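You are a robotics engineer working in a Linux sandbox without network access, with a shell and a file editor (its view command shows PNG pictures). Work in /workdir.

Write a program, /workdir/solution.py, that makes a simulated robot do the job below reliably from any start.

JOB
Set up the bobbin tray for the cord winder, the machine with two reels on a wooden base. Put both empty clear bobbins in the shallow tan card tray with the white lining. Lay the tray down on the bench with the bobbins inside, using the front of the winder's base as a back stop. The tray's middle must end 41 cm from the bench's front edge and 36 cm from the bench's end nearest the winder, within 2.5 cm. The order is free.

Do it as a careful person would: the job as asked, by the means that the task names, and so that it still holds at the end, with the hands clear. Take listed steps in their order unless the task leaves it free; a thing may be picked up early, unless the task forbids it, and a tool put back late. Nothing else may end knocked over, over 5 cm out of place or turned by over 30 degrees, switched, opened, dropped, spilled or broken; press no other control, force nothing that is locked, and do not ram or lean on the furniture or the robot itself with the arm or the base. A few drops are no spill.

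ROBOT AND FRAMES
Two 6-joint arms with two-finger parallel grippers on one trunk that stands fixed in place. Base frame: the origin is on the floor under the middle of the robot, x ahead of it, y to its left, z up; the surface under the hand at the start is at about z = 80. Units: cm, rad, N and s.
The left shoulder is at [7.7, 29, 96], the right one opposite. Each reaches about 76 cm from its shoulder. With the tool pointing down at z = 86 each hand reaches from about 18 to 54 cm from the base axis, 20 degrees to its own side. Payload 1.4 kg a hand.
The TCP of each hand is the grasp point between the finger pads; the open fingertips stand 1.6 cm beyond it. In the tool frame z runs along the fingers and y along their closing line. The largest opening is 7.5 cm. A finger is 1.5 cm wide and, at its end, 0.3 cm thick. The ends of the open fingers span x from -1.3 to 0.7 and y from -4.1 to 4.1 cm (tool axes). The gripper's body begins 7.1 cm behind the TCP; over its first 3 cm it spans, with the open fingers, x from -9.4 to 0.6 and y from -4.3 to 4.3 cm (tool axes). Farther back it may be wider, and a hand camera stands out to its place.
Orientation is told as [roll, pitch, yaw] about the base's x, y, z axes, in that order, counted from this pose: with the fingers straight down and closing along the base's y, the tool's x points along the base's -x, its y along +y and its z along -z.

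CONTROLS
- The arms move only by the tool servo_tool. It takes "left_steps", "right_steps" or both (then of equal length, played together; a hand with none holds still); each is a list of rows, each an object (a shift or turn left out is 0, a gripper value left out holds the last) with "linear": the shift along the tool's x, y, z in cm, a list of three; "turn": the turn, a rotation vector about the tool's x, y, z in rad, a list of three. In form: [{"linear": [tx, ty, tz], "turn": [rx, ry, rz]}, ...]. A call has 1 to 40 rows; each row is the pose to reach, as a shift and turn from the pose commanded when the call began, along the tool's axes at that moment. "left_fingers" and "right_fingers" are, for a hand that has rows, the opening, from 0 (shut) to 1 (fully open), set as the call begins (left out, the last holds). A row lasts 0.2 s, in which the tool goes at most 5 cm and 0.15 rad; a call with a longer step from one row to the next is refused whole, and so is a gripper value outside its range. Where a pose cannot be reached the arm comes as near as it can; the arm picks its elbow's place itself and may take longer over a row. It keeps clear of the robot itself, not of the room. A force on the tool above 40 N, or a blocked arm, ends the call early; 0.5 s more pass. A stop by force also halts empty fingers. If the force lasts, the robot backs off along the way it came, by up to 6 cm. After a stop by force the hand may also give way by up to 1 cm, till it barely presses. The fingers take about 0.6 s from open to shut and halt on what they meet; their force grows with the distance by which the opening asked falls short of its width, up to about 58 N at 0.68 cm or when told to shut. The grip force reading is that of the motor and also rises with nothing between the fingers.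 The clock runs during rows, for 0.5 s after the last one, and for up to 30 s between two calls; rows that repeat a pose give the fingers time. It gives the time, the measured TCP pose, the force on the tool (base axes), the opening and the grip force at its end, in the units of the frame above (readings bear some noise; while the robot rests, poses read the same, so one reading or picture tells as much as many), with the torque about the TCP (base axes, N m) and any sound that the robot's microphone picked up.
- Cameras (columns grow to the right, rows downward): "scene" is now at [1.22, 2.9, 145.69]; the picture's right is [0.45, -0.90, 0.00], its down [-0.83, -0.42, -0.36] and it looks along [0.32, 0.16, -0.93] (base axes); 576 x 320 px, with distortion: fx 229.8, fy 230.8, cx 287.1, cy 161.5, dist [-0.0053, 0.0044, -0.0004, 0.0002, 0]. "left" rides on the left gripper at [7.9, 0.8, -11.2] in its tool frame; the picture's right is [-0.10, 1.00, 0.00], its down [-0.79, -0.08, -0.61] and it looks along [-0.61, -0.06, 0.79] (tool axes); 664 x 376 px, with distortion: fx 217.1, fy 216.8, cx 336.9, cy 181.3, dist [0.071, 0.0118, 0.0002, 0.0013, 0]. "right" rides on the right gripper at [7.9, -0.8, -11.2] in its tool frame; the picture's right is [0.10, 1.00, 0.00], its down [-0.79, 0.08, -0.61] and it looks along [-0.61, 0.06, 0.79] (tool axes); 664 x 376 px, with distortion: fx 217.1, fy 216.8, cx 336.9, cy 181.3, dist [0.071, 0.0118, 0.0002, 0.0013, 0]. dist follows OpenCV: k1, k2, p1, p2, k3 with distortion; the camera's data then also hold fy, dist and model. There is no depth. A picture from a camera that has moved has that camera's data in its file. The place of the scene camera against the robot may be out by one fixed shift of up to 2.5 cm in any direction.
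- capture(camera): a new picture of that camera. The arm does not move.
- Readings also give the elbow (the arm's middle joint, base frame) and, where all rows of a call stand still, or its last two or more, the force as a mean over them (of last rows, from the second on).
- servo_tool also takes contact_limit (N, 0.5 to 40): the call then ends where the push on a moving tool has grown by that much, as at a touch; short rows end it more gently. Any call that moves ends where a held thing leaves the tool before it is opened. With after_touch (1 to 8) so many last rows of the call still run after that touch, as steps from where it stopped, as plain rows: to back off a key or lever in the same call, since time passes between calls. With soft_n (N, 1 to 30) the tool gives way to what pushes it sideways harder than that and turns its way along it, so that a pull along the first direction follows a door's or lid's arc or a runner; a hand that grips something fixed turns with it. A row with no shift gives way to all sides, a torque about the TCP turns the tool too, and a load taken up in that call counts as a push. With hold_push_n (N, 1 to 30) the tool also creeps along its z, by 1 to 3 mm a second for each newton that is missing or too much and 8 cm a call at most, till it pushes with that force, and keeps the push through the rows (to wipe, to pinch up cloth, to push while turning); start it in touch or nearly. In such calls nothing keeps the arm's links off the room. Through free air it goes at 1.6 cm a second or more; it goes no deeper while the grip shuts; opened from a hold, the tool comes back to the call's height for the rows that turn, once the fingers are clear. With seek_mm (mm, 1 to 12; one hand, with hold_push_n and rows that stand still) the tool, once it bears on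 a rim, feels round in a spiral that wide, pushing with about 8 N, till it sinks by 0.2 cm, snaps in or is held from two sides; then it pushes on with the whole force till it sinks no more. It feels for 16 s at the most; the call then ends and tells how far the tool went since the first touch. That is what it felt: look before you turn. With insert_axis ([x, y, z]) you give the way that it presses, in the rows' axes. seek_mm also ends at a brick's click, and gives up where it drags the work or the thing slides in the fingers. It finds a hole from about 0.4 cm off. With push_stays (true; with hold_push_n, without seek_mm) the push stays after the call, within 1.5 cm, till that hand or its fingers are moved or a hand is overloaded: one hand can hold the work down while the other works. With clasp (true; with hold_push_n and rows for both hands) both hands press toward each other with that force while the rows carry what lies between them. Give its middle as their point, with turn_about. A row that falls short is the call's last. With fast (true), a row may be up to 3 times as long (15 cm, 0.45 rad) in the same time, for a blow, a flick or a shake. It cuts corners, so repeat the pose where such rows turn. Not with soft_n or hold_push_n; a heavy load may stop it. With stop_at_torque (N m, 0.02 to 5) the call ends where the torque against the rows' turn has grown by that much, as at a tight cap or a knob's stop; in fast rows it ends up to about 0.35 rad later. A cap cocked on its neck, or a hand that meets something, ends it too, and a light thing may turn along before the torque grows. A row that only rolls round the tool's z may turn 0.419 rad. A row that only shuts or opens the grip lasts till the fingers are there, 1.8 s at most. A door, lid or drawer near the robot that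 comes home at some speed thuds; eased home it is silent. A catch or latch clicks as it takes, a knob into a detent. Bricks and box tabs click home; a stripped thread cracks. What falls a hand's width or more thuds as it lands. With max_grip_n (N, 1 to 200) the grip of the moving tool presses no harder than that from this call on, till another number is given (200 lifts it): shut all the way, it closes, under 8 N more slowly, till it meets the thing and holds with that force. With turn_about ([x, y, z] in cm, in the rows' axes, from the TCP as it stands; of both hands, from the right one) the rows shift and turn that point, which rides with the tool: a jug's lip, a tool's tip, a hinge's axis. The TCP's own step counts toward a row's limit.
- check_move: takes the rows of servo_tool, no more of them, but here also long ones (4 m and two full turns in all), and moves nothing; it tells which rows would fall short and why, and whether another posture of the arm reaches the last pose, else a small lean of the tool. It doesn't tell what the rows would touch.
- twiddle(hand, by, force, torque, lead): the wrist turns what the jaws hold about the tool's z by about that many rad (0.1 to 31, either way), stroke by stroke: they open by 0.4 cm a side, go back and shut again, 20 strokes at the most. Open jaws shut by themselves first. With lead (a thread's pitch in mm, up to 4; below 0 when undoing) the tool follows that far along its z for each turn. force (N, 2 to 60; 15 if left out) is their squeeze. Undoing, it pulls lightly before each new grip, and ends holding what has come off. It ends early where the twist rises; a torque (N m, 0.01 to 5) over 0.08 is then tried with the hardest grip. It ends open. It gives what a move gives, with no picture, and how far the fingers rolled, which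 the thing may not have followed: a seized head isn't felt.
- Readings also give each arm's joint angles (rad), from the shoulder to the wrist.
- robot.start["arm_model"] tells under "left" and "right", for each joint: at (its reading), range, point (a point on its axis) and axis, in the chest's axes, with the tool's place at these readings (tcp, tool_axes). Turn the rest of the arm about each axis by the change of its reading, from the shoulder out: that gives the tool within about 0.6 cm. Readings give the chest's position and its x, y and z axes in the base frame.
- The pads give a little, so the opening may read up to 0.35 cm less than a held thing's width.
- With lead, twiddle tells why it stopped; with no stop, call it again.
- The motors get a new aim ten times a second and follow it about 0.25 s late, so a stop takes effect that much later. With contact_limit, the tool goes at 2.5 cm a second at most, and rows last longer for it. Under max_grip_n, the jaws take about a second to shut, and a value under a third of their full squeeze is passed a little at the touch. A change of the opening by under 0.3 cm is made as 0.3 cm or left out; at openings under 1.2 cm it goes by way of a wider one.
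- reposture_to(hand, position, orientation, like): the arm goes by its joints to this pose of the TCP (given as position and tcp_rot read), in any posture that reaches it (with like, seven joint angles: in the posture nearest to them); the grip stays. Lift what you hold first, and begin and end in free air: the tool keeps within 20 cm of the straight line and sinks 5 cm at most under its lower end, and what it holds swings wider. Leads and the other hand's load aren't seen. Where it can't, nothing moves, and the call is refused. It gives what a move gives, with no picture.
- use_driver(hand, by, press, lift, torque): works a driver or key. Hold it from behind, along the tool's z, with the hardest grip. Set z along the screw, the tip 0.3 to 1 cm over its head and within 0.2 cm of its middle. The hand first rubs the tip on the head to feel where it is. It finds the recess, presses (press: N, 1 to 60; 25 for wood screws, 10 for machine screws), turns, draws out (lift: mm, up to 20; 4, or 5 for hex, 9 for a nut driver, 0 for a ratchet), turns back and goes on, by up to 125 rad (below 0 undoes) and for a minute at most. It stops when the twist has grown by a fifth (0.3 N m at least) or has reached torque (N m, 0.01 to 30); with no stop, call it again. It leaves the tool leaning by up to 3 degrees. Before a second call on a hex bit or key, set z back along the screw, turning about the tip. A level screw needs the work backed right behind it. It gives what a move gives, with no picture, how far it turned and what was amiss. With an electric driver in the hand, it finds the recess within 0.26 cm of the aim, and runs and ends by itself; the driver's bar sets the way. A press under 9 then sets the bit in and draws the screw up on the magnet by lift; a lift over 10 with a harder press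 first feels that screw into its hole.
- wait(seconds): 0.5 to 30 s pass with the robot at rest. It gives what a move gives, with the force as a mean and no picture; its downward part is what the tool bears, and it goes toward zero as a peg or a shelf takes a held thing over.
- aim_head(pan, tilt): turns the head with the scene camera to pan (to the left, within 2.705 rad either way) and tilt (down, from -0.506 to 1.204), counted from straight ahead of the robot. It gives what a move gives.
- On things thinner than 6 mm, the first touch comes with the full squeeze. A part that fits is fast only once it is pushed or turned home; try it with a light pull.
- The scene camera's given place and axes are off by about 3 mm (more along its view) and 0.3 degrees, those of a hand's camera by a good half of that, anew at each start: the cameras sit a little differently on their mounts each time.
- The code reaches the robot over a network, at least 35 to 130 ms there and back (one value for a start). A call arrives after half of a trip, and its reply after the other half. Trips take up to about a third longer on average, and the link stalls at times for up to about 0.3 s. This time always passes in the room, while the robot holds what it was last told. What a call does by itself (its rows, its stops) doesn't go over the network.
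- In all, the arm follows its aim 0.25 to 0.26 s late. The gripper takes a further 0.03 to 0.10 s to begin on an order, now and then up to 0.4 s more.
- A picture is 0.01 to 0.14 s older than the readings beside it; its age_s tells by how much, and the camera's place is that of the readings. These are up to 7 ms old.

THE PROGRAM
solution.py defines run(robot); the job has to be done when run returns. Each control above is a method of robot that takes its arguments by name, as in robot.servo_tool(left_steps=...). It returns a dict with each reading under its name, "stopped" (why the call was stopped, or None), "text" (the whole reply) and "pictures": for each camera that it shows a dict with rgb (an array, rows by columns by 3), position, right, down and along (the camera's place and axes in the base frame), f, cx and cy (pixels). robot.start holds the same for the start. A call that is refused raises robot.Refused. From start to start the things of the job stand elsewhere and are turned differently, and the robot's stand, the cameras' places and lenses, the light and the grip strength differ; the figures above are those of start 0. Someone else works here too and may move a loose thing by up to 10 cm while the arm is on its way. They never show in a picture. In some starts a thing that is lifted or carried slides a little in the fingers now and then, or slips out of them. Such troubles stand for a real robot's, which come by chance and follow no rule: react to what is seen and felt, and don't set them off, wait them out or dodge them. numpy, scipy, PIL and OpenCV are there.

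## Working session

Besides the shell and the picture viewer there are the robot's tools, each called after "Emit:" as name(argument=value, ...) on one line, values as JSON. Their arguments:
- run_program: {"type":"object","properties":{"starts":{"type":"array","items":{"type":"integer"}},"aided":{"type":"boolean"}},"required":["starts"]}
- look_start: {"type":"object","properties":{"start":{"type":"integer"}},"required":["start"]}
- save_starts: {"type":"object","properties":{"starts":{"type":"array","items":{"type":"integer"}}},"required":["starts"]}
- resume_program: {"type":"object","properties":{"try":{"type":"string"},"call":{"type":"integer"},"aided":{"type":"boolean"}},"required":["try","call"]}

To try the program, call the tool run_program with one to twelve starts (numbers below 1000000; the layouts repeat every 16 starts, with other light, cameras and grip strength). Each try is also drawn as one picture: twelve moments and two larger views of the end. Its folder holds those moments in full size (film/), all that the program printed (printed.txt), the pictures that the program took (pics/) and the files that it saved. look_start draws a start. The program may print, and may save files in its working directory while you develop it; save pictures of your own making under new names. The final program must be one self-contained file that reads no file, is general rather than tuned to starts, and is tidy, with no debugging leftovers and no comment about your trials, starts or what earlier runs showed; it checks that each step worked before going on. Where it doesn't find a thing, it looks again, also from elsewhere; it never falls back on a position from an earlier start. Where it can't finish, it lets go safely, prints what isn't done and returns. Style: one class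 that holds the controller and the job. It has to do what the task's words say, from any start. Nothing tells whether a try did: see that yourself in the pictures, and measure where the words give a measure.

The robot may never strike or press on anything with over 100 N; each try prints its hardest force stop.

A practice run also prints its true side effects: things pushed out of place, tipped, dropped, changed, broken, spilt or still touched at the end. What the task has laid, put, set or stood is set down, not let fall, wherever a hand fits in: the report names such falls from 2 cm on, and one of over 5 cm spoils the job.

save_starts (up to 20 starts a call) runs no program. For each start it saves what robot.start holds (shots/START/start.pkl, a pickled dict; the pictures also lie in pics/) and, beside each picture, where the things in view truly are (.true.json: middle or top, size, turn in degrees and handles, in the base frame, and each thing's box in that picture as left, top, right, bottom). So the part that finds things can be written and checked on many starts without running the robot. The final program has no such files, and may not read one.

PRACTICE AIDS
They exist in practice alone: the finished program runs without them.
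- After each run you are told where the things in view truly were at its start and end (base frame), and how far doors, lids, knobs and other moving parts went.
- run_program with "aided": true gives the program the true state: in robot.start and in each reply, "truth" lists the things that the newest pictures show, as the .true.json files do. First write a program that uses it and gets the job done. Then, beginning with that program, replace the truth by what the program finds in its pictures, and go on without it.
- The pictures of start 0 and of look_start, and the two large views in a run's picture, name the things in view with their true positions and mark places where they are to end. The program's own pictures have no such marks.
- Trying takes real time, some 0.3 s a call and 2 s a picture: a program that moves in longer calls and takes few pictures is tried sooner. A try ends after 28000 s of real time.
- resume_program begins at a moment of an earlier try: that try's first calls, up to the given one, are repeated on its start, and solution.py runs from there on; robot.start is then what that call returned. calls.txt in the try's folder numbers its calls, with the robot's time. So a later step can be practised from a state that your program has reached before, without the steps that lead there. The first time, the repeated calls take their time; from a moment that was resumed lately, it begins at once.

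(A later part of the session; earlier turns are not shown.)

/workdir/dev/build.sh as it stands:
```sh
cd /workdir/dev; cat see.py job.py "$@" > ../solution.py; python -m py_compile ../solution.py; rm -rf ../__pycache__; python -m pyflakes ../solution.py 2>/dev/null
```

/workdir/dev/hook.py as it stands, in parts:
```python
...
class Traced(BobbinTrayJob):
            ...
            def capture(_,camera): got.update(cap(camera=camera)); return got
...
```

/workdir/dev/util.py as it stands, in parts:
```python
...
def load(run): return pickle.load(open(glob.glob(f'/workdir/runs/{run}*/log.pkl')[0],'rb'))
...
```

Emit:
run_program(starts=[18,19,20,22,23,27], aided=true)

```text
start 18: the program ran to its end; ended at 161 s after 129 calls; force stops 0; side effects: none; picture: runs/015_start18/film.png
truly, at the start (base frame, cm): empty bobbin middle [50.6, -16.3, 82.2], turned 1.0 degrees; kraft sample tray top [42.3, -4.2, 80.2], turned -90.0 degrees; empty bobbin middle [49.1, 20.6, 82.2], turned 74.0 degrees; kraft sample tray middle [42.3, -4.2, 81.9], turned -90.0 degrees; packing bench middle [73.8, -60.0, 40.0], turned -90.0 degrees; order card middle [40.0, -50.0, 80.0], turned -90.0 degrees; calculator middle [38.0, 30.0, 81.0], turned -96.0 degrees; rubber stamp middle [50.0, 33.0, 83.9], turned -82.0 degrees; marker pen middle [42.0, -70.0, 80.9], turned -90.0 degrees; wrapped lilac spool middle [57.7, -40.9, 81.4], turned 174.0 degrees; wrapped coral spool middle [58.8, -36.4, 81.4], turned 72.0 degrees; wrapped dusky rose spool middle [59.9, -54.2, 81.5], turned -17.0 degrees; bead jar lid middle [64.0, 33.0, 88.9], turned -80.0 degrees; bead jar middle [64.0, 33.0, 84.6], turned -80.0 degrees; clear pack of orange cord middle [63.7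, -43.6, 81.5], turned -90.0 degrees; wrapped plum spool middle [64.6, -55.4, 81.5], turned -111.0 degrees
truly, at the end (base frame, cm): empty bobbin middle [69.6, -0.1, 82.5], turned -9.0 degrees; kraft sample tray top [70.1, 2.8, 80.2], turned -90.0 degrees; empty bobbin middle [69.6, 5.4, 82.5], turned 64.0 degrees; kraft sample tray middle [70.2, 2.8, 81.9], turned -90.0 degrees; packing bench middle [73.8, -60.0, 40.0], turned -90.0 degrees; calculator middle [38.0, 30.0, 81.0], turned -96.0 degrees; order card middle [40.0, -50.0, 80.0], turned -90.0 degrees; rubber stamp middle [50.0, 33.0, 83.9], turned -82.0 degrees; wrapped lilac spool middle [57.7, -40.9, 81.4], turned 174.0 degrees; wrapped coral spool middle [58.8, -36.4, 81.4], turned 72.0 degrees; bead jar lid middle [64.0, 33.0, 88.9], turned -80.0 degrees; bead jar middle [64.0, 33.0, 84.6], turned -80.0 degrees; wrapped ivory spool middle [60.4, -25.7, 81.4], turned 46.0 degrees; marker pen middle [42.0, -70.0, 80.9], turned -90.0 degrees; wrapped dusky rose spool middle [59.9, -54.2, 81.5], turned -17.0 degrees; blossom twin pack middle [63.5, -31.1, 81.4], turned -52.0 degrees
truly, parts that move: counter reset button slides from 0 (shut) to 2 (open) mm: -0 at the start, -0 to -0 on the way, -0 at the end; supply reel crank turns from 0 (shut) to 360 (open) degrees: 0 at the start, 0 to 0 on the way, 0 at the end; winder crank turns from 0 (shut) to 360 (open) degrees: 0 at the start, 0 to 0 on the way, 0 at the end
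Done: both bobbins are in the tray, 1.2 cm from the asked place.

start 19: the program ran to its end; ended at 195 s after 150 calls; force stops 0; side effects: none; picture: runs/015_start19/film.png
truly, at the start (base frame, cm): empty bobbin middle [45.9, -25.5, 82.2], turned 87.0 degrees; kraft sample tray top [37.6, -12.9, 80.2], turned -90.0 degrees; empty bobbin middle [46.4, 17.4, 82.2], turned 82.0 degrees; kraft sample tray middle [37.6, -12.9, 81.9], turned -90.0 degrees; packing bench middle [68.8, -65.0, 40.0], turned -90.0 degrees; order card middle [35.0, -55.0, 80.0], turned -90.0 degrees; calculator middle [33.0, 25.0, 81.0], turned -96.0 degrees; rubber stamp middle [45.0, 28.0, 83.9], turned -82.0 degrees; marker pen middle [37.0, -75.0, 80.9], turned -90.0 degrees; wrapped lilac spool middle [52.7, -45.9, 81.4], turned 174.0 degrees; wrapped coral spool middle [53.8, -41.4, 81.4], turned 72.0 degrees; wrapped dusky rose spool middle [54.9, -59.2, 81.5], turned -17.0 degrees; clear pack of orange cord middle [58.7, -48.6, 81.5], turned -90.0 degrees; bead jar middle [59.0, 28.0, 84.6], turned -80.0 degrees; wrapped ivory spool middle [55.4, -30.7, 81.4], turned 46.0 degrees; wrapped plum spool middle [59.6, -60.4, 81.5], turned -111.0 degrees
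truly, at the end (base frame, cm): empty bobbin middle [64.9, -4.4, 82.5], turned 92.0 degrees; kraft sample tray top [65.0, -1.7, 80.2], turned -91.0 degrees; empty bobbin middle [64.8, 1.2, 82.5], turned 72.0 degrees; kraft sample tray middle [65.1, -1.7, 81.9], turned -91.0 degrees; packing bench middle [68.8, -65.0, 40.0], turned -90.0 degrees; calculator middle [33.0, 25.0, 81.0], turned -96.0 degrees; rubber stamp middle [45.0, 28.0, 83.9], turned -82.0 degrees; order card middle [35.0, -55.0, 80.0], turned -90.0 degrees; wrapped lilac spool middle [52.7, -45.9, 81.4], turned 174.0 degrees; wrapped coral spool middle [53.8, -41.4, 81.4], turned 72.0 degrees; bead jar lid middle [59.0, 28.0, 88.9], turned -80.0 degrees; wrapped ivory spool middle [55.4, -30.7, 81.4], turned 46.0 degrees; blossom twin pack middle [58.5, -36.1, 81.4], turned -52.0 degrees; bead jar middle [59.0, 28.0, 84.6], turned -80.0 degrees; blue cord cone middle [60.6, -24.9, 86.2], turned -87.0 degrees; clear pack of orange cord middle [58.7, -48.6, 81.5], turned -90.0 degrees
truly, parts that move: counter reset button slides from 0 (shut) to 2 (open) mm: -0 at the start, -0 to -0 on the way, -0 at the end; supply reel crank turns from 0 (shut) to 360 (open) degrees: 0 at the start, 0 to 0 on the way, 0 at the end; winder crank turns from 0 (shut) to 360 (open) degrees: 0 at the start, 0 to 0 on the way, 0 at the end
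Setback: no bobbin is where one was expected.
Done: both bobbins are in the tray, 0.9 cm from the asked place.

start 20: the program ran to its end; ended at 162 s after 125 calls; force stops 0; side effects: none; picture: runs/015_start20/film.png
truly, at the start (base frame, cm): empty bobbin middle [44.3, -25.5, 82.2], turned 85.0 degrees; kraft sample tray top [38.7, -6.6, 80.2], turned -90.0 degrees; empty bobbin middle [43.0, 13.5, 82.2], turned -38.0 degrees; kraft sample tray middle [38.7, -6.6, 81.9], turned -90.0 degrees; packing bench middle [63.8, -70.0, 40.0], turned -90.0 degrees; order card middle [30.0, -60.0, 80.0], turned -90.0 degrees; calculator middle [28.0, 20.0, 81.0], turned -96.0 degrees; rubber stamp middle [40.0, 23.0, 83.9], turned -82.0 degrees; wrapped lilac spool middle [47.7, -50.9, 81.4], turned 174.0 degrees; wrapped coral spool middle [48.8, -46.4, 81.4], turned 72.0 degrees; bead jar lid middle [54.0, 23.0, 88.9], turned -80.0 degrees; wrapped ivory spool middle [50.4, -35.7, 81.4], turned 46.0 degrees; blossom twin pack middle [53.5, -41.1, 81.4], turned -52.0 degrees; wrapped dusky rose spool middle [49.9, -64.2, 81.5], turned -17.0 degrees; clear pack of orange cord middle [53.7, -53.6, 81.5], turned -90.0 degrees; bead jar middle [54.0, 23.0, 84.6], turned -80.0 degrees
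truly, at the end (base frame, cm): empty bobbin middle [60.4, -7.8, 82.5], turned 84.0 degrees; kraft sample tray top [60.1, -6.3, 80.2], turned -90.0 degrees; empty bobbin middle [59.8, -3.7, 82.5], turned 12.0 degrees; kraft sample tray middle [60.1, -6.3, 81.9], turned -90.0 degrees; packing bench middle [63.8, -70.0, 40.0], turned -90.0 degrees; calculator middle [28.0, 20.0, 81.0], turned -96.0 degrees; rubber stamp middle [40.0, 23.0, 83.9], turned -82.0 degrees; order card middle [30.0, -60.0, 80.0], turned -90.0 degrees; wrapped coral spool middle [48.8, -46.4, 81.4], turned 72.0 degrees; wrapped ivory spool middle [50.4, -35.7, 81.4], turned 46.0 degrees; wrapped lilac spool middle [47.7, -50.9, 81.4], turned 174.0 degrees; bead jar lid middle [54.0, 23.0, 88.9], turned -80.0 degrees; blossom twin pack middle [53.5, -41.1, 81.4], turned -52.0 degrees; blue cord cone middle [55.5, -30.0, 86.2], turned -90.0 degrees; bead jar middle [54.0, 23.0, 84.6], turned -80.0 degrees; clear pack of orange cord middle [53.7, -53.6, 81.5], turned -90.0 degrees
truly, parts that move: counter reset button slides from 0 (shut) to 2 (open) mm: -0 at the start, -0 to -0 on the way, -0 at the end; winder crank turns from 0 (shut) to 360 (open) degrees: 0 at the start, 0 to 0 on the way, 0 at the end; supply reel crank turns from 0 (shut) to 360 (open) degrees: 0 at the start, 0 to 0 on the way, 0 at the end
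Done: both bobbins are in the tray, 0.9 cm from the asked place.

start 22: the program ran to its end; ended at 186 s after 152 calls; force stops 0; side effects: none; picture: runs/015_start22/film.png
truly, at the start (base frame, cm): empty bobbin middle [44.5, -27.4, 82.2], turned 108.0 degrees; kraft sample tray top [35.2, -9.7, 80.2], turned -90.0 degrees; empty bobbin middle [47.0, -0.6, 82.2], turned -28.0 degrees; kraft sample tray middle [35.2, -9.7, 81.9], turned -90.0 degrees; packing bench middle [63.8, -70.0, 40.0], turned -90.0 degrees; order card middle [30.0, -60.0, 80.0], turned -90.0 degrees; calculator middle [28.0, 20.0, 81.0], turned -96.0 degrees; rubber stamp middle [40.0, 23.0, 83.9], turned -82.0 degrees; wrapped lilac spool middle [47.7, -50.9, 81.4], turned 174.0 degrees; wrapped coral spool middle [48.8, -46.4, 81.4], turned 72.0 degrees; bead jar lid middle [54.0, 23.0, 88.9], turned -80.0 degrees; bead jar middle [54.0, 23.0, 84.6], turned -80.0 degrees; wrapped dusky rose spool middle [49.9, -64.2, 81.5], turned -17.0 degrees; marker pen middle [32.0, -80.0, 80.9], turned -90.0 degrees; wrapped ivory spool middle [50.4, -35.7, 81.4], turned 46.0 degrees; clear pack of orange cord middle [53.7, -53.6, 81.5], turned -90.0 degrees
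truly, at the end (base frame, cm): empty bobbin middle [60.0, -9.6, 82.5], turned 108.0 degrees; kraft sample tray top [60.1, -6.6, 80.2], turned -90.0 degrees; empty bobbin middle [59.7, -4.1, 82.5], turned -10.0 degrees; kraft sample tray middle [60.2, -6.6, 81.9], turned -90.0 degrees; packing bench middle [63.8, -70.0, 40.0], turned -90.0 degrees; rubber stamp middle [40.0, 23.0, 83.9], turned -82.0 degrees; calculator middle [28.0, 20.0, 81.0], turned -96.0 degrees; wrapped coral spool middle [48.8, -46.4, 81.4], turned 72.0 degrees; wrapped ivory spool middle [50.4, -35.7, 81.4], turned 46.0 degrees; order card middle [30.0, -60.0, 80.0], turned -90.0 degrees; wrapped lilac spool middle [47.7, -50.9, 81.4], turned 174.0 degrees; bead jar lid middle [54.0, 23.0, 88.9], turned -80.0 degrees; blossom twin pack middle [53.5, -41.1, 81.4], turned -52.0 degrees; blue cord cone middle [55.5, -30.0, 86.2], turned -90.0 degrees; bead jar middle [54.0, 23.0, 84.6], turned -80.0 degrees; clear pack of orange cord middle [53.7, -53.6, 81.5], turned -90.0 degrees
truly, parts that move: winder crank turns from 0 (shut) to 360 (open) degrees: 0 at the start, 0 to 0 on the way, 0 at the end; counter reset button slides from 0 (shut) to 2 (open) mm: -0 at the start, -0 to -0 on the way, -0 at the end; supply reel crank turns from 0 (shut) to 360 (open) degrees: 0 at the start, 0 to 0 on the way, 0 at the end
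Setback: no bobbin is where one was expected.
Done: both bobbins are in the tray, 1.0 cm from the asked place.

start 23: the program ran to its end; ended at 166 s after 123 calls; force stops 0; side effects: none; picture: runs/015_start23/film.png
truly, at the start (base frame, cm): empty bobbin middle [50.1, -10.7, 82.2], turned -5.0 degrees; kraft sample tray top [42.7, 2.6, 80.2], turned -90.0 degrees; empty bobbin middle [47.6, 17.3, 82.2], turned -177.0 degrees; kraft sample tray middle [42.7, 2.6, 81.9], turned -90.0 degrees; packing bench middle [73.8, -60.0, 40.0], turned -90.0 degrees; order card middle [40.0, -50.0, 80.0], turned -90.0 degrees; calculator middle [38.0, 30.0, 81.0], turned -96.0 degrees; rubber stamp middle [50.0, 33.0, 83.9], turned -82.0 degrees; marker pen middle [42.0, -70.0, 80.9], turned -90.0 degrees; wrapped lilac spool middle [57.7, -40.9, 81.4], turned 174.0 degrees; wrapped coral spool middle [58.8, -36.4, 81.4], turned 72.0 degrees; wrapped dusky rose spool middle [59.9, -54.2, 81.5], turned -17.0 degrees; clear pack of orange cord middle [63.7, -43.6, 81.5], turned -90.0 degrees; bead jar lid middle [64.0, 33.0, 88.9], turned -80.0 degrees; wrapped ivory spool middle [60.4, -25.7, 81.4], turned 46.0 degrees; wrapped plum spool middle [64.6, -55.4, 81.5], turned -111.0 degrees
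truly, at the end (base frame, cm): empty bobbin middle [70.2, 1.0, 82.5], turned -25.0 degrees; kraft sample tray top [70.1, 3.6, 80.2], turned -90.0 degrees; empty bobbin middle [69.7, 6.4, 82.5], turned -168.0 degrees; kraft sample tray middle [70.2, 3.6, 81.9], turned -90.0 degrees; packing bench middle [73.8, -60.0, 40.0], turned -90.0 degrees; calculator middle [38.0, 30.0, 81.0], turned -96.0 degrees; order card middle [40.0, -50.0, 80.0], turned -90.0 degrees; rubber stamp middle [50.0, 33.0, 83.9], turned -82.0 degrees; wrapped lilac spool middle [57.7, -40.9, 81.4], turned 174.0 degrees; wrapped coral spool middle [58.8, -36.4, 81.4], turned 72.0 degrees; bead jar lid middle [64.0, 33.0, 88.9], turned -80.0 degrees; marker pen middle [42.0, -70.0, 80.9], turned -90.0 degrees; bead jar middle [64.0, 33.0, 84.6], turned -80.0 degrees; wrapped dusky rose spool middle [59.9, -54.2, 81.5], turned -17.0 degrees; wrapped ivory spool middle [60.4, -25.7, 81.4], turned 46.0 degrees; clear pack of orange cord middle [63.7, -43.6, 81.5], turned -90.0 degrees
truly, parts that move: counter reset button slides from 0 (shut) to 2 (open) mm: -0 at the start, -0 to -0 on the way, -0 at the end; supply reel crank turns from 0 (shut) to 360 (open) degrees: 0 at the start, 0 to 0 on the way, 0 at the end; winder crank turns from 0 (shut) to 360 (open) degrees: 0 at the start, 0 to 0 on the way, 0 at the end
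Done: both bobbins are in the tray, 1.2 cm from the asked place.

start 27: the program ran to its end; ended at 153 s after 119 calls; force stops 0; side effects: none; picture: runs/015_start27/film.png
truly, at the start (base frame, cm): empty bobbin middle [41.2, -22.8, 82.2], turned -74.0 degrees; kraft sample tray top [33.6, -1.6, 80.2], turned -90.0 degrees; empty bobbin middle [39.0, 14.2, 82.2], turned -14.0 degrees; kraft sample tray middle [33.6, -1.6, 81.9], turned -90.0 degrees; packing bench middle [63.8, -60.0, 40.0], turned -90.0 degrees; order card middle [30.0, -50.0, 80.0], turned -90.0 degrees; calculator middle [28.0, 30.0, 81.0], turned -96.0 degrees; rubber stamp middle [40.0, 33.0, 83.9], turned -82.0 degrees; wrapped lilac spool middle [47.7, -40.9, 81.4], turned 174.0 degrees; marker pen middle [32.0, -70.0, 80.9], turned -90.0 degrees; wrapped dusky rose spool middle [49.9, -54.2, 81.5], turned -17.0 degrees; wrapped coral spool middle [48.8, -36.4, 81.4], turned 72.0 degrees; bead jar lid middle [54.0, 33.0, 88.9], turned -80.0 degrees; clear pack of orange cord middle [53.7, -43.6, 81.5], turned -90.0 degrees; bead jar middle [54.0, 33.0, 84.6], turned -80.0 degrees; wrapped plum spool middle [54.6, -55.4, 81.5], turned -111.0 degrees
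truly, at the end (base frame, cm): empty bobbin middle [60.3, 2.0, 82.5], turned -83.0 degrees; kraft sample tray top [59.9, 3.2, 80.2], turned -91.0 degrees; empty bobbin middle [60.0, 6.8, 82.5], turned 4.0 degrees; kraft sample tray middle [60.0, 3.2, 81.9], turned -91.0 degrees; packing bench middle [63.8, -60.0, 40.0], turned -90.0 degrees; calculator middle [28.0, 30.0, 81.0], turned -96.0 degrees; rubber stamp middle [40.0, 33.0, 83.9], turned -82.0 degrees; order card middle [30.0, -50.0, 80.0], turned -90.0 degrees; wrapped lilac spool middle [47.7, -40.9, 81.4], turned 174.0 degrees; wrapped coral spool middle [48.8, -36.4, 81.4], turned 72.0 degrees; bead jar lid middle [54.0, 33.0, 88.9], turned -80.0 degrees; bead jar middle [54.0, 33.0, 84.6], turned -80.0 degrees; wrapped ivory spool middle [50.4, -25.7, 81.4], turned 46.0 degrees; blossom twin pack middle [53.5, -31.1, 81.4], turned -52.0 degrees; clear pack of orange cord middle [53.7, -43.6, 81.5], turned -90.0 degrees; wrapped dusky rose spool middle [49.9, -54.2, 81.5], turned -17.0 degrees
truly, parts that move: winder crank turns from 0 (shut) to 360 (open) degrees: 0 at the start, 0 to 0 on the way, 0 at the end; counter reset button slides from 0 (shut) to 2 (open) mm: -0 at the start, -0 to -0 on the way, -0 at the end; supply reel crank turns from 0 (shut) to 360 (open) degrees: 0 at the start, 0 to 0 on the way, 0 at the end
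Done: both bobbins are in the tray, 1.0 cm from the asked place.
```

```bash
cd /workdir/dev; cat > t14.py <<'E'
import sys,re,glob,pickle,numpy as np
np.set_printoptions(precision=2,suppress=True,linewidth=200)
def arr(s): return np.array(list(map(float,s.split())))
for d in sorted(sum((glob.glob(f'/workdir/runs/{a}*') for a in sys.argv[1:]),[])):
    T=open(d+'/trace.txt').read().split('\n')
    L=pickle.load(open(d+'/log.pkl','rb'))
    tr=L[-1][1].get('truth')
    if not tr: continue
    b=[t for e in L for t in e[1].get('truth',[]) if 'bench' in t['name'] and 'centre' in t][0]['centre']
    goal=np.array([b[0]-45.8+41,b[1]+64])
    tt=[t for t in tr if 'tray' in t['name'] and 'centre' in t]
    if not tt: continue
    true=np.array(tt[0]['centre'][:2])
    s=[l for l in T if 'SURVEY' in l][-1]
    seen,stop,g=[arr(x)[:2] for x in re.findall(r'\[(.*?)\]',s)[:3]]
    c=[l for l in T if 'carry_tray<bring' in l]
    if not c: continue
    m=re.search(r'(left|right) \[(.*?)\] (p\d+)',c[-1])
    print(d.split('/')[-1],'true-goal',true-goal,'seen-stop',seen-stop,'goal est err',(g-seen)-(goal-true),m.group(1),m.group(3),'grip y',round(arr(m.group(2))[1]-stop[1],1))
E
python t14.py 008 011 013 014 015; grep -n "" ../runs/015_start19/trace.txt | cut -c1-190 | grep -v "fingers" | sed -n 1,75p
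```

```text
008_start0 true-goal [ 1.  -0.9] seen-stop [-0.34 -0.8 ] goal est err [ 0.14 -0.1 ] left p45 grip y 8.5
008_start1 true-goal [ 1.1 -0.7] seen-stop [ 0.03 -0.32] goal est err [ 0.39 -0.38] left p50 grip y 8.6
008_start5 true-goal [ 1.2 -0.2] seen-stop [-0.13 -0.17] goal est err [-0.23 -0.03] left p45 grip y 8.7
008_start8 true-goal [ 1.  -0.3] seen-stop [-0.49 -0.1 ] goal est err [ 0.22 -0.2 ] left p45 grip y 8.7
011_start12 true-goal [ 1.  -0.5] seen-stop [-0.48 -0.49] goal est err [-0.03 -0.01] left p45 grip y 8.6
011_start9 true-goal [1.1 0.3] seen-stop [-0.41  0.25] goal est err [-0.    0.06] left p45 grip y 8.4
013_start10 true-goal [ 1.1 -0.5] seen-stop [-0.4 -0.2] goal est err [ 0.18 -0.3 ] left p40 grip y 8.6
013_start11 true-goal [ 1.2 -0.4] seen-stop [-0.5  -0.47] goal est err [0.4  0.08] left p35 grip y 8.5
014_start13 true-goal [ 1.1 -1.4] seen-stop [-0.47 -1.01] goal est err [ 0.43 -0.39] left p50 grip y 8.5
014_start14 true-goal [ 1.  -0.5] seen-stop [-0.58 -0.42] goal est err [-0.08 -0.08] left p40 grip y 8.5
014_start15 true-goal [ 1.2 -0.7] seen-stop [-0.31 -0.49] goal est err [ 0.44 -0.2 ] left p45 grip y 8.6
015_start18 true-goal [ 1.2 -1.2] seen-stop [-0.2 -0.9] goal est err [ 0.39 -0.29] left p50 grip y 8.6
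015_start19 true-goal [ 1.1 -0.7] seen-stop [-0.33 -0.4 ] goal est err [ 0.28 -0.29] left p44 grip y 8.6
015_start20 true-goal [ 1.1 -0.3] seen-stop [-0.36 -0.29] goal est err [0.28 0.  ] left p40 grip y 8.6
015_start22 true-goal [ 1.2 -0.6] seen-stop [ 0.04 -0.37] goal est err [ 0.26 -0.22] left p40 grip y 8.7
015_start23 true-goal [ 1.2 -0.4] seen-stop [-0.42 -0.35] goal est err [ 0.01 -0.05] left p50 grip y 8.6
015_start27 true-goal [ 1.  -0.8] seen-stop [-0.18 -0.68] goal est err [ 0.3  -0.11] left p35 grip y 8.6
1:   2.8   park<look_around left [ 27.  38. 102.] p20 y15 err [-0.11 -0.04 -0.02] 0.6 F [0.0, -1.4, 0.5] gap 7.5  
3:   6.0   park<look_around right [ 27. -38. 102.] p20 y-15 err [ 0.03 -0.03  0.04] 0.5 F [0.5, -1.9, 1.0] gap 7.5  
5:   8.5 look 0 scene look_around<survey bobbin[ 45.9 -25.5  82.2]y87.0t0 bobbin[46.4 17.4 82.2]y82.0t0 tray[ 37.6 -12.9  81.9]y-90.0t0
6:   8.5 SURVEY tray [ 36.49 -14.14  80.  ] -0.0 m0.75 stop [64.15 -2.55 80.  ] goal [63.   -2.54 80.  ] [ 44.86 -26.78  82.2 ]S m0.92 [45.44 16.14 82.2 ]S m0.89 [ 54.53 -32.06  81.46]L46 m0
7:  14.9   hover<work_with right [ 32.44 -14.14  97.  ] p15 y-0 err [-0.35 -0.19 -0.09] 0.5 F [-2.5, -2.2, -0.2] gap 7.5  
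8:  14.9 look 1 right calibrate<calibrate bobbin[ 45.9 -25.5  82.2]y87.0t0 bobbin[46.4 17.4 82.2]y82.0t0 tray[ 37.6 -12.9  81.9]y-90.0t0
9:  14.9 CAL right [-1.01 -0.65  0.86] [-1.01 -3.34 -1.32] m0.77
10:  14.9 INSIDE
11:  17.7   hover<confirm_bobbin right [ 41.41 -26.17  97.  ] p15 y-10 err [0.15 0.34 0.04] 0.7 F [-5.0, 0.3, -2.2] gap 7.5  
12:  17.7 look 2 right spot_bobbin<spot_bobbin bobbin[ 45.9 -25.5  82.2]y87.0t0 bobbin[46.4 17.4 82.2]y82.0t0 tray[ 37.6 -12.9  81.9]y-90.0t0
13:  17.7 SPOT [ 45.49 -26.06  82.05]S m0.94
15:  21.7   pick_bobbin<bring_bobbin right [ 45.49 -26.06  88.75] p15 y-0 err [ 0.12 -0.06  0.38] 0.2 F [-3.5, -0.4, -0.2] gap 5.3  
16:  21.7 look 3 right spot_bobbin<spot_bobbin bobbin[ 51.4 -24.2  82.2]y92.0t0 bobbin[46.4 17.4 82.2]y82.0t0 tray[ 37.6 -12.9  81.9]y-90.0t0
17:  21.7 SETBACK no bobbin is where one was expected
18:  24.1   withdraw<park right [ 43.52 -26.13  97.  ] p15 y-0 err [-0.04 -0.05 -1.12] 1.1 F [1.4, -1.1, -0.4] gap 5.3  
19:  26.5   park<look_around right [ 27. -38. 102.] p20 y-15 err [ 0.23 -0.    0.58] 1.1 F [2.6, -0.8, 3.3] gap 5.3  
21:  29.2 look 4 scene look_around<survey bobbin[ 51.4 -24.2  82.2]y92.0t0 bobbin[46.4 17.4 82.2]y82.0t0 tray[ 37.6 -12.9  81.9]y-90.0t0
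22:  29.2 SURVEY tray [ 36.5  -14.14  80.  ] -0.1 m0.75 stop [64.15 -2.55 80.  ] goal [63.   -2.54 80.  ] [ 50.3  -25.48  82.2 ]S m0.90 [45.44 16.17 82.19]S m0.89 [ 54.52 -32.01  81.46]L45 m
23:  34.1   hover<work_with right [ 32.44 -14.13  97.  ] p15 y-0 err [-0.62 -0.2  -0.07] 0.5 F [-1.4, -2.3, -0.4] gap 7.5  
24:  34.1 look 5 right calibrate<calibrate bobbin[ 51.4 -24.2  82.2]y92.0t0 bobbin[46.4 17.4 82.2]y82.0t0 tray[ 37.6 -12.9  81.9]y-90.0t0
25:  34.1 CAL right [-1.   -0.55  0.81] [-1.69 -3.18 -1.57] m0.77
26:  34.1 INSIDE
27:  37.2   hover<confirm_bobbin right [ 46.84 -26.09  97.  ] p15 y10 err [0.24 0.33 0.17] 0.6 F [-8.9, -0.2, -3.4] gap 7.5  
28:  37.2 look 6 right spot_bobbin<spot_bobbin bobbin[ 51.4 -24.2  82.2]y92.0t0 bobbin[46.4 17.4 82.2]y82.0t0 tray[ 37.6 -12.9  81.9]y-90.0t0
29:  37.2 SPOT [ 51.04 -24.56  81.99]S m0.95
31:  41.2   pick_bobbin<bring_bobbin right [ 51.04 -24.56  88.69] p15 y-0 err [-0.23 -0.22  0.08] 0.7 F [-4.8, -1.0, 0.3] gap 5.3  
32:  41.2 look 7 right spot_bobbin<spot_bobbin bobbin[ 51.4 -24.2  82.2]y92.0t0 bobbin[46.4 17.4 82.2]y82.0t0 tray[ 37.6 -12.9  81.9]y-90.0t0
33:  41.2 SPOT [ 51.02 -24.76  82.26]S m0.94
34:  43.5   pick_bobbin<bring_bobbin right [ 51.02 -24.76  83.96] p15 y-0 err [0.59 0.04 0.45] 1.2 F [3.6, 0.2, 2.1] gap 5.3  
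35:  44.5   pick_bobbin<bring_bobbin right [ 51.02 -24.76  83.96] p15 y-0 err [0.73 0.   0.26] 1.6 F [5.0, 0.0, 3.2] gap 5.3  
36:  45.7   pick_bobbin<bring_bobbin right [ 51.02 -24.76  83.96] p15 y-0 err [ 0.6  -0.04  0.25] 1.6 F [1.9, -0.9, 3.1] gap 5.3  
37:  46.7   pick_bobbin<bring_bobbin right [ 51.02 -24.76  83.96] p15 y-0 err [0.49 0.   0.26] 1.3 F [1.9, -0.4, 3.9] gap 5.3  
38:  46.7 look 8 right spot_bobbin<spot_bobbin bobbin[ 51.4 -24.2  82.2]y92.0t0 bobbin[46.4 17.4 82.2]y82.0t0 tray[ 37.6 -12.9  81.9]y-90.0t0
39:  46.7 SPOT [ 50.87 -24.93  82.39]S m0.93
40:  48.2   pick_bobbin<bring_bobbin right [ 50.87 -24.93  84.09] p15 y-0 err [0.43 0.12 0.22] 0.8 F [8.2, 1.0, 3.9] gap 5.3  
41:  49.2   pick_bobbin<bring_bobbin right [ 50.87 -24.93  84.09] p15 y-0 err [0.04 0.05 0.22] 0.7 F [4.3, 0.8, 5.1] gap 5.3  
44:  59.4   carry_bobbin<bring_bobbin right [ 50.47 -25.13  89.19] p14 y-0 err [-1.8  -0.01 -2.03] 5.6 F [-4.6, -0.6, -0.7] gap 2.79  
45:  60.6   carry_bobbin<bring_bobbin right [ 50.47 -25.13  89.19] p14 y-0 err [-0.41  0.05 -0.82] 1.8 F [0.1, -0.5, -2.3] gap 2.79  
46:  61.8   carry_bobbin<bring_bobbin right [ 50.47 -25.13  89.19] p14 y-0 err [0.18 0.17 0.17] 0.7 F [-2.5, -0.7, -2.9] gap 2.79  
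47:  64.4   carry_bobbin<bring_bobbin right [ 36.49 -17.14  89.19] p14 y-0 err [ 0.4  -0.09  0.17] 1.0 F [4.5, 1.0, -0.2] gap 2.77  
48:  64.4 look 9 right carry_bobbin<bring_bobbin bobbin[ 37.7 -16.2  87.3]y93.0t2 bobbin[46.4 17.4 82.2]y82.0t0 tray[ 37.6 -12.9  81.9]y-90.0t0
49:  65.9   set_down<carry_bobbin right [ 36.73 -16.73  89.36] p14 y-0 err [-0.23 -0.19  0.11] 0.4 F [-3.2, -3.3, -1.4] gap 2.77  
50:  67.7   set_down<carry_bobbin right [ 36.73 -16.73  84.72] p14 y-0 err [0.38 0.21 0.57] 0.9 F [0.0, -0.6, 1.2] gap 2.73  
51:  68.8   set_down<carry_bobbin right [ 36.73 -16.73  84.72] p14 y-0 err [-0.12 -0.   -0.1 ] 0.2 F [0.2, 0.4, 1.1] gap 2.73  
53:  71.9   withdraw<park right [ 36.21 -16.74  86.62] p14 y-0 err [-0.33 -0.22 -0.91] 1.3 F [-0.1, -0.7, -2.0] gap 4.03  
54:  72.9   withdraw<park right [ 36.21 -16.74  86.62] p14 y-0 err [0.03 0.01 0.12] 0.2 F [0.7, 0.0, -2.4] gap 4.03  
55:  75.0   withdraw<park right [ 33.66 -16.73  97.  ] p14 y0 err [-0.01  0.04 -0.1 ] 0.4 F [-1.6, -1.7, -4.0] gap 4.03  
56:  77.4   park<look_around right [ 27. -38. 102.] p20 y-15 err [-0.19  0.2  -0.03] 0.5 F [1.8, 1.5, 0.0] gap 4.03  
58:  80.1 look 10 scene look_around<survey bobbin[ 37.6 -15.6  82.5]y92.0t0 bobbin[46.4 17.4 82.2]y82.0t0 tray[ 37.6 -12.9  81.9]y-90.0t0
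59:  80.1 SURVEY tray [ 36.49 -14.12  80.  ] -0.1 m0.75 stop [64.15 -2.55 80.  ] goal [63.   -2.54 80.  ] [45.45 16.15 82.19]S m0.88 [ 54.62 -32.11  81.46]L45 m0.61
60:  86.4   hover<work_with left [ 29.68 -12.29  97.  ] p25 y-15 err [0.   0.11 0.64] 1.0 F [-3.8, 10.0, -3.8] gap 7.5  
61:  86.4 look 11 left calibrate<calibrate bobbin[ 37.6 -15.6  82.5]y92.0t0 bobbin[46.4 17.4 82.2]y82.0t0 tray[ 37.6 -12.9  81.9]y-90.0t0
62:  86.4 CAL left [-0.78 -0.98 -0.17] [1.04 0.78 0.  ] m0.74
63:  86.4 INSIDE [ 0.   -2.65  2.45]
64:  90.3   hover<confirm_bobbin left [42.   15.54 97.  ] p15 y10 err [-0.02 -0.18  0.25] 0.8 F [-0.2, -0.7, -0.6] gap 7.5  
65:  90.3 look 12 left spot_bobbin<spot_bobbin bobbin[ 37.6 -15.6  82.5]y92.0t0 bobbin[46.4 17.4 82.2]y82.0t0 tray[ 37.6 -12.9  81.9]y-90.0t0
66:  90.3 SPOT [45.73 16.53 81.92]S m0.91
68:  94.3   pick_bobbin<bring_bobbin left [45.73 16.53 88.62] p15 y10 err [ 0.26 -0.18  0.42] 0.8 F [-0.8, -0.8, 1.6] gap 5.3  
69:  95.3   pick_bobbin<bring_bobbin left [45.73 16.53 88.62] p15 y10 err [-0.1   0.05 -0.26] 0.4 F [1.5, -0.1, 0.7] gap 5.3  
70:  95.3 look 13 left spot_bobbin<spot_bobbin bobbin[ 37.6 -15.6  82.5]y92.0t0 bobbin[46.4 17.4 82.2]y82.0t0 tray[ 37.6 -12.9  81.9]y-90.0t0
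71:  95.3 SPOT [45.82 16.4  82.06]S m0.92
72:  97.4   pick_bobbin<bring_bobbin left [45.82 16.4  83.76] p15 y10 err [0.18 0.02 0.28] 0.4 F [-0.5, -0.5, 2.8] gap 5.3  
73:  98.4   pick_bobbin<bring_bobbin left [45.82 16.4  83.76] p15 y10 err [-0.07 -0.01 -0.11] 0.3 F [2.2, -0.8, 1.0] gap 5.3  
74:  98.4 look 14 left spot_bobbin<spot_bobbin bobbin[ 37.6 -15.6  82.5]y92.0t0 bobbin[46.4 17.4 82.2]y82.0t0 tray[ 37.6 -12.9  81.9]y-90.0t0
75:  98.4 SPOT [45.9  16.21 82.03]S m0.91
78: 105.0   carry_bobbin<bring_bobbin left [45.75 16.43 88.33] p15 y10 err [-0.45  0.19 -1.33] 1.6 F [-0.8, -0.1, -3.2] gap 2.78  
79: 106.0   carry_bobbin<bring_bobbin left [45.75 16.43 88.33] p15 y10 err [ 0.13 -0.01  0.18] 0.2 F [-2.3, 0.7, -2.8] gap 2.78  
80: 109.8   carry_bobbin<bring_bobbin left [ 36.49 -11.12  88.33] p15 y-0 err [ 0.13 -0.04  1.06] 1.6 F [-7.4, 11.6, -2.3] gap 2.78  
81: 110.8   carry_bobbin<bring_bobbin left [ 36.49 -11.12  88.33] p15 y-0 err [ 0.01  0.01 -0.05] 0.6 F [-5.9, 6.4, -1.3] gap 2.78  
82: 110.8 look 15 left carry_bobbin<bring_bobbin bobbin[ 37.6 -15.6  82.5]y92.0t0 bobbin[37.3 -9.8 86.6]y72.0t1 tray[ 37.6 -12.9  81.9]y-90.0t0
83: 112.3   set_down<carry_bobbin left [ 36.6  -11.3   88.28] p15 y-0 err [ 0.03 -0.02  0.03] 0.3 F [-5.1, 6.4, -1.8] gap 2.78  
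84: 114.2   set_down<carry_bobbin left [ 36.6  -11.3   83.86] p15 y-0 err [-0.05  0.01  0.23] 0.2 F [3.1, -5.4, 3.9] gap 2.78  
86: 117.6   withdraw<park left [ 36.2  -11.24  86.12] p15 y0 err [-0.17  0.34 -1.86] 1.4 F [3.7, -5.5, -2.4] gap 4.08  
87: 118.8   withdraw<park left [ 36.2  -11.24  86.12] p15 y0 err [ 0.04 -0.1   0.27] 0.3 F [-1.6, 2.2, -1.5] gap 4.08  
88: 120.9   withdraw<park left [ 33.39 -11.34  97.  ] p25 y0 err [-0.07 -0.17  0.11] 0.3 F [-0.8, 2.3, -2.6] gap 4.08  
```

```bash
cd /workdir; for s in 20 27; do grep "set_down<carry_bobbin\|INSIDE\|scene\|carry_bobbin<" runs/015_start$s/trace.txt | cut -c1-190; echo; done
```

```text
   8.7 look 0 scene look_around<survey bobbin[ 44.3 -25.5  82.2]y85.0t0 bobbin[43.  13.5 82.2]y-38.0t0 tray[38.7 -6.6 81.9]y-90.0t0
  16.8 INSIDE
  37.4   carry_bobbin<bring_bobbin left [44.83 13.88 88.31] p15 y-50 err [-0.14  0.12 -0.25] 0.4 F [-4.1, 1.9, -3.7] gap 2.74  
  40.2   carry_bobbin<bring_bobbin left [39.9  -3.22 88.31] p15 y-0 err [ 0.46 -0.05  1.1 ] 1.4 F [3.7, -3.1, 1.3] gap 2.74  
  41.2   carry_bobbin<bring_bobbin left [39.9  -3.22 88.31] p15 y-0 err [ 0.14 -0.09  0.28] 0.6 F [-3.7, 5.2, 0.0] gap 2.74  
  41.2 look 5 left carry_bobbin<bring_bobbin bobbin[ 44.3 -25.5  82.2]y85.0t0 bobbin[38.4 -4.2 87.1]y13.0t4 tray[38.7 -6.6 81.9]y-90.0t0
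  42.5   set_down<carry_bobbin left [39.94 -3.08 88.59] p15 y-0 err [-0.1  -0.01 -0.14] 0.4 F [0.9, 0.0, 1.6] gap 2.74  
  44.2   set_down<carry_bobbin left [39.94 -3.08 83.8 ] p15 y-0 err [ 0.02 -0.11  0.26] 0.4 F [3.9, -3.4, 1.2] gap 2.7  
  57.0 look 6 scene look_around<survey bobbin[ 44.3 -25.5  82.2]y85.0t0 bobbin[38.3 -4.  82.5]y12.0t0 tray[38.7 -6.6 81.9]y-90.0t0
  61.6 INSIDE [-0.32  2.65  2.45]
  80.4   carry_bobbin<bring_bobbin right [ 45.81 -24.98  88.27] p15 y0 err [-0.09  0.   -0.91] 1.0 F [0.6, -1.5, -3.0] gap 2.74  
  81.4   carry_bobbin<bring_bobbin right [ 45.81 -24.98  88.27] p15 y0 err [0.01 0.03 0.09] 0.2 F [-0.1, -0.1, -2.4] gap 2.74  
  84.0   carry_bobbin<bring_bobbin right [39.89 -9.22 88.27] p15 y-0 err [0.17 0.07 0.7 ] 1.2 F [-3.4, -3.3, -1.1] gap 2.74  
  84.0 look 11 right carry_bobbin<bring_bobbin bobbin[ 38.5 -10.   87.4]y84.0t0 bobbin[38.3 -4.  82.5]y12.0t0 tray[38.7 -6.6 81.9]y-90.0t0
  85.3   set_down<carry_bobbin right [40.13 -9.02 88.97] p15 y-0 err [ 0.03 -0.06 -0.03] 0.5 F [-3.3, -3.2, -0.6] gap 2.74  
  87.3   set_down<carry_bobbin right [40.13 -9.02 83.55] p15 y-0 err [0.26 0.2  0.46] 0.6 F [-0.2, -0.5, 2.5] gap 2.74  
  88.4   set_down<carry_bobbin right [40.13 -9.02 83.55] p15 y-0 err [0.33 0.06 0.38] 0.4 F [-0.9, -0.4, 4.2] gap 2.74  
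 100.3 look 12 scene look_around<survey bobbin[38.9 -8.1 82.5]y84.0t0 bobbin[38.3 -4.  82.5]y12.0t0 tray[38.7 -6.6 81.9]y-90.0t0
 106.2 INSIDE [ 0.33 -1.33  2.45] [-0.32  2.65  2.45]
 106.2 INSIDE [ 0.33 -1.33  2.45] [-0.32  2.65  2.45]
 148.8 look 15 scene look_around<survey bobbin[60.4 -7.8 82.5]y84.0t0 bobbin[59.8 -3.7 82.5]y12.0t0 tray[60.1 -6.3 81.9]y-90.0t0
 154.7 INSIDE [ 0.65 -1.66  2.45] [0.   2.65 2.45]
 161.7 look 17 scene look_around<survey bobbin[60.4 -7.8 82.5]y84.0t0 bobbin[59.8 -3.7 82.5]y12.0t0 tray[60.1 -6.3 81.9]y-90.0t0

   8.2 look 0 scene look_around<survey bobbin[ 41.2 -22.8  82.2]y-74.0t0 bobbin[39.  14.2 82.2]y-14.0t0 tray[33.6 -1.6 81.9]y-90.0t0
  15.5 INSIDE
  32.6   carry_bobbin<bring_bobbin right [ 41.11 -23.48  88.65] p15 y10 err [-0.44 -0.12 -1.06] 1.4 F [-0.8, -0.4, -3.0] gap 2.76  
  33.5   carry_bobbin<bring_bobbin right [ 41.11 -23.48  88.65] p15 y10 err [-0.05  0.   -0.02] 0.1 F [-0.4, 0.9, -1.3] gap 2.76  
  36.3   carry_bobbin<bring_bobbin right [34.01 -6.27 88.65] p15 y-0 err [0.25 0.02 0.74] 1.2 F [-3.3, -4.3, -0.8] gap 2.76  
  36.3 look 5 right carry_bobbin<bring_bobbin bobbin[33.9 -5.  87.6]y-84.0t2 bobbin[39.  14.2 82.2]y-14.0t0 tray[33.6 -1.6 81.9]y-90.0t0
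  37.7   set_down<carry_bobbin right [33.98 -5.98 89.39] p15 y-0 err [ 0.06 -0.02 -0.01] 0.2 F [-4.4, -5.2, -0.9] gap 2.76  
  39.7   set_down<carry_bobbin right [33.98 -5.98 84.13] p15 y-0 err [0.22 0.2  0.42] 0.4 F [0.0, 0.3, 2.9] gap 2.76  
  40.7   set_down<carry_bobbin right [33.98 -5.98 84.13] p15 y-0 err [0.14 0.09 0.18] 0.4 F [-1.4, -0.7, 3.8] gap 2.76  
  52.4 look 6 scene look_around<survey bobbin[33.9 -2.9 82.5]y-81.0t0 bobbin[39.  14.2 82.2]y-14.0t0 tray[33.6 -1.6 81.9]y-90.0t0
  57.8 INSIDE [ 0.33 -1.    2.45]
  74.2   carry_bobbin<bring_bobbin left [39.81 12.86 88.19] p14 y-20 err [-0.29  0.18 -0.85] 1.0 F [1.6, -0.4, -1.8] gap 2.69  
  75.1   carry_bobbin<bring_bobbin left [39.81 12.86 88.19] p14 y-20 err [0.   0.   0.13] 0.2 F [-1.3, -0.3, -0.8] gap 2.69  
  77.3   carry_bobbin<bring_bobbin left [34.03  0.48 88.19] p14 y-0 err [ 0.17 -0.08  0.53] 1.0 F [-4.5, 6.5, -1.3] gap 2.69  
  77.3 look 11 left carry_bobbin<bring_bobbin bobbin[33.9 -2.9 82.5]y-81.0t0 bobbin[33.5  1.8 87.3]y6.0t1 tray[33.6 -1.6 81.9]y-90.0t0
  78.8   set_down<carry_bobbin left [34.15  0.48 88.72] p14 y-0 err [ 0.04 -0.04  0.04] 0.3 F [-2.0, 3.2, -0.5] gap 2.69  
  80.7   set_down<carry_bobbin left [34.15  0.48 83.67] p14 y-0 err [ 0.18 -0.16  0.54] 0.2 F [-0.4, -0.1, 2.3] gap 2.69  
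  81.7   set_down<carry_bobbin left [34.15  0.48 83.67] p14 y-0 err [ 0.03 -0.06  0.16] 0.2 F [-0.6, -0.3, 3.2] gap 2.69  
  93.8 look 12 scene look_around<survey bobbin[33.9 -2.9 82.5]y-81.0t0 bobbin[33.5  1.9 82.5]y6.0t0 tray[33.6 -1.6 81.9]y-90.0t0
  99.4 INSIDE [-0.32  3.65  2.45] [ 0.65 -1.33  2.45]
  99.4 INSIDE [-0.32  3.65  2.45] [ 0.65 -1.33  2.45]
 140.6 look 15 scene look_around<survey bobbin[60.3  2.  82.5]y-83.0t0 bobbin[60.   6.8 82.5]y4.0t0 tray[60.   3.2 81.9]y-91.0t0
 146.6 INSIDE [ 0.65 -1.33  2.45] [0.33 3.65 2.45]
 153.4 look 17 scene look_around<survey bobbin[60.3  2.  82.5]y-83.0t0 bobbin[60.   6.8 82.5]y4.0t0 tray[60.   3.2 81.9]y-91.0t0
```

```bash
cd /workdir; awk '$1>84 && $1<101' runs/015_start20/trace.txt | cut -c1-190; echo;  awk '$1>36 && $1<53' runs/015_start27/trace.txt | cut -c1-190; ls runs/015_start27/film; cat runs/015_start27/calls.txt | sed -n 25,50p
```

```text
  85.3   set_down<carry_bobbin right [40.13 -9.02 88.97] p15 y-0 err [ 0.03 -0.06 -0.03] 0.5 F [-3.3, -3.2, -0.6] gap 2.74  
  87.3   set_down<carry_bobbin right [40.13 -9.02 83.55] p15 y-0 err [0.26 0.2  0.46] 0.6 F [-0.2, -0.5, 2.5] gap 2.74  
  88.4   set_down<carry_bobbin right [40.13 -9.02 83.55] p15 y-0 err [0.33 0.06 0.38] 0.4 F [-0.9, -0.4, 4.2] gap 2.74  
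  90.0   fingers right 4.0 -> 4.03 0.1
  91.4   withdraw<park right [39.72 -9.05 85.5 ] p15 y0 err [-0.36 -0.42 -1.15] 1.6 F [0.6, -0.2, -2.6] gap 4.03  
  92.6   withdraw<park right [39.72 -9.05 85.5 ] p15 y0 err [ 0.06 -0.09  0.02] 0.3 F [-1.1, -1.7, -2.7] gap 4.03  
  94.6   withdraw<park right [36.81 -9.11 97.  ] p15 y0 err [-0.09  0.18  0.02] 0.5 F [-1.3, -2.5, -3.3] gap 4.03  
  97.6   park<look_around right [ 27. -38. 102.] p20 y-15 err [-0.25  0.11  0.06] 0.5 F [0.7, 2.0, -1.5] gap 4.03  
  99.2   fingers right 7.5 -> 7.49 0.2
 100.3 look 12 scene look_around<survey bobbin[38.9 -8.1 82.5]y84.0t0 bobbin[38.3 -4.  82.5]y12.0t0 tray[38.7 -6.6 81.9]y-90.0t0
 100.3 SURVEY tray [39.89 -6.2  80.  ] -0.1 m0.77 stop [61.68 -5.63 80.  ] goal [60.5  -5.62 80.  ] [ 51.74 -35.38  81.45]L47 m0.60

  36.3   carry_bobbin<bring_bobbin right [34.01 -6.27 88.65] p15 y-0 err [0.25 0.02 0.74] 1.2 F [-3.3, -4.3, -0.8] gap 2.76  
  36.3 look 5 right carry_bobbin<bring_bobbin bobbin[33.9 -5.  87.6]y-84.0t2 bobbin[39.  14.2 82.2]y-14.0t0 tray[33.6 -1.6 81.9]y-90.0t0
  37.7   set_down<carry_bobbin right [33.98 -5.98 89.39] p15 y-0 err [ 0.06 -0.02 -0.01] 0.2 F [-4.4, -5.2, -0.9] gap 2.76  
  39.7   set_down<carry_bobbin right [33.98 -5.98 84.13] p15 y-0 err [0.22 0.2  0.42] 0.4 F [0.0, 0.3, 2.9] gap 2.76  
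  40.7   set_down<carry_bobbin right [33.98 -5.98 84.13] p15 y-0 err [0.14 0.09 0.18] 0.4 F [-1.4, -0.7, 3.8] gap 2.76  
  42.2   fingers right 4.1 -> 4.06 0.1
  43.6   withdraw<park right [33.56 -6.03 86.06] p15 y-0 err [-0.28 -0.46 -1.12] 1.5 F [1.0, -0.6, -2.1] gap 4.06  
  44.8   withdraw<park right [33.56 -6.03 86.06] p15 y-0 err [0.01 0.09 0.03] 0.2 F [0.7, -1.2, -1.8] gap 4.06  
  46.8   withdraw<park right [30.66 -5.92 97.  ] p15 y0 err [-0.05  0.04 -0.03] 0.3 F [-0.1, 0.2, -2.7] gap 4.06  
  49.8   park<look_around right [ 27. -38. 102.] p20 y-15 err [-0.2   0.13 -0.11] 1.1 F [-0.3, 2.2, -2.1] gap 4.06  
  51.3   fingers right 7.5 -> 7.46 0.0
  52.4 look 6 scene look_around<survey bobbin[33.9 -2.9 82.5]y-81.0t0 bobbin[39.  14.2 82.2]y-14.0t0 tray[33.6 -1.6 81.9]y-90.0t0
  52.4 SURVEY tray [34.02 -3.27 80.  ] -0.1 m0.75 stop [60.55  2.12 80.  ] goal [59.67  2.13 80.  ] [39.55 12.57 82.2 ]S m0.91 [ 50.88 -27.17  81.46]L227 m0.72
00_0s.png
01_8s.png
02_30s.png
03_42s.png
04_52s.png
05_71s.png
06_83s.png
07_99s.png
08_111s.png
09_127s.png
10_151s.png
11_153s.png
25 29.6 s servo_tool
26 30.9 s servo_tool
27 31.0 s check_move
28 32.6 s servo_tool
29 33.5 s servo_tool
30 36.3 s servo_tool
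31 36.4 s capture
32 37.7 s servo_tool
33 39.7 s servo_tool
34 40.7 s servo_tool
35 42.2 s servo_tool
36 43.6 s servo_tool
37 44.8 s servo_tool
38 44.8 s check_move
39 46.8 s servo_tool
40 49.8 s servo_tool
41 51.3 s servo_tool
42 52.4 s aim_head
43 52.5 s capture
44 53.9 s check_move
45 54.0 s check_move
46 54.2 s check_move
47 57.8 s servo_tool
48 57.8 s capture
49 58.2 s check_move
50 58.3 s check_move
```

```bash
cd /workdir/dev; cat > sc_rel.py <<'E'

def run(robot):
    f=open('trace.txt','w')
    def tell(tag):
        r=robot.capture(camera='right')
        print(tag,r['right_position'],r['right_finger_gap'],r['right_contact_force'],[(t['centre'],t['yaw'],t['tilt']) for t in r['truth'] if 'centre' in t and('bobbin' in t['name'] or 'tray' in t['name'])],file=f,flush=True)
    tell('down')
    robot.servo_tool(right_steps=[{}]*4,right_fingers=4.06/7.5,max_grip_n=15); tell('open')
    for k in range(6):
        robot.servo_tool(right_steps=[{'linear':[0,0,-0.4]},{'linear':[0,0,-0.8]}]); tell('up')
E
sh build.sh sc_rel.py
```

```text
(no output)
```

Emit:
resume_program(try="015_start27", call=34, aided=true)

```text
start 27: the program crashed; ended at 41 s after 1 calls; force stops 0; side effects: bobbin is still touched; picture: runs/016_start27/film.png
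truly, at the start (base frame, cm): empty bobbin middle [41.2, -22.8, 82.2], turned -74.0 degrees; kraft sample tray top [33.6, -1.6, 80.2], turned -90.0 degrees; empty bobbin middle [39.0, 14.2, 82.2], turned -14.0 degrees; kraft sample tray middle [33.6, -1.6, 81.9], turned -90.0 degrees; packing bench middle [63.8, -60.0, 40.0], turned -90.0 degrees; order card middle [30.0, -50.0, 80.0], turned -90.0 degrees; calculator middle [28.0, 30.0, 81.0], turned -96.0 degrees; rubber stamp middle [40.0, 33.0, 83.9], turned -82.0 degrees; wrapped lilac spool middle [47.7, -40.9, 81.4], turned 174.0 degrees; marker pen middle [32.0, -70.0, 80.9], turned -90.0 degrees; wrapped dusky rose spool middle [49.9, -54.2, 81.5], turned -17.0 degrees; wrapped coral spool middle [48.8, -36.4, 81.4], turned 72.0 degrees; bead jar lid middle [54.0, 33.0, 88.9], turned -80.0 degrees; clear pack of orange cord middle [53.7, -43.6, 81.5], turned -90.0 degrees; bead jar middle [54.0, 33.0, 84.6], turned -80.0 degrees; wrapped plum spool middle [54.6, -55.4, 81.5], turned -111.0 degrees
truly, at the end (base frame, cm): empty bobbin middle [33.7, -4.6, 82.5], turned -84.0 degrees; kraft sample tray top [33.6, -1.6, 80.2], turned -90.0 degrees; empty bobbin middle [39.0, 14.2, 82.2], turned -14.0 degrees; kraft sample tray middle [33.6, -1.6, 81.9], turned -90.0 degrees; packing bench middle [63.8, -60.0, 40.0], turned -90.0 degrees; calculator middle [28.0, 30.0, 81.0], turned -96.0 degrees; rubber stamp middle [40.0, 33.0, 83.9], turned -82.0 degrees; blue cord cone middle [55.5, -20.0, 86.2], turned -90.0 degrees; wrapped ivory spool middle [50.4, -25.7, 81.4], turned 46.0 degrees; bead jar lid middle [54.0, 33.0, 88.9], turned -80.0 degrees; bead jar middle [54.0, 33.0, 84.6], turned -80.0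 degrees; blossom twin pack middle [53.5, -31.1, 81.4], turned -52.0 degrees; wrapped coral spool middle [48.8, -36.4, 81.4], turned 72.0 degrees; camel twin pack middle [60.9, -30.3, 81.4], turned -52.0 degrees; winder crank middle [71.1, -0.5, 92.8], turned to 0.0 degrees (shut 0.0, open 360.0); wrapped lilac spool middle [47.7, -40.9, 81.4], turned 174.0 degrees
truly, parts that move: winder crank turns from 0 (shut) to 360 (open) degrees: 0 at the start, 0 to 0 on the way, 0 at the end; counter reset button slides from 0 (shut) to 2 (open) mm: -0 at the start, -0 to -0 on the way, -0 at the end
Traceback (most recent call last):
  File "solution.py", line 1082, in run
    tell('down')
    ~~~~^^^^^^^^
  File "solution.py", line 1081, in tell
    print(tag,r['right_position'],r['right_finger_gap'],r['right_contact_force'],[(t['centre'],t['yaw'],t['tilt']) for t in r['truth'] if 'centre' in t and('bobbin' in t['name'] or 'tray' in t['name'])],file=f,flush=True)
              ~^^^^^^^^^^^^^^^^^^
KeyError: 'right_position'
```

```bash
cd /workdir; cat runs/016*/trace.txt; ls runs/016*/pics
```

```text
042_right.json
042_right.png
```

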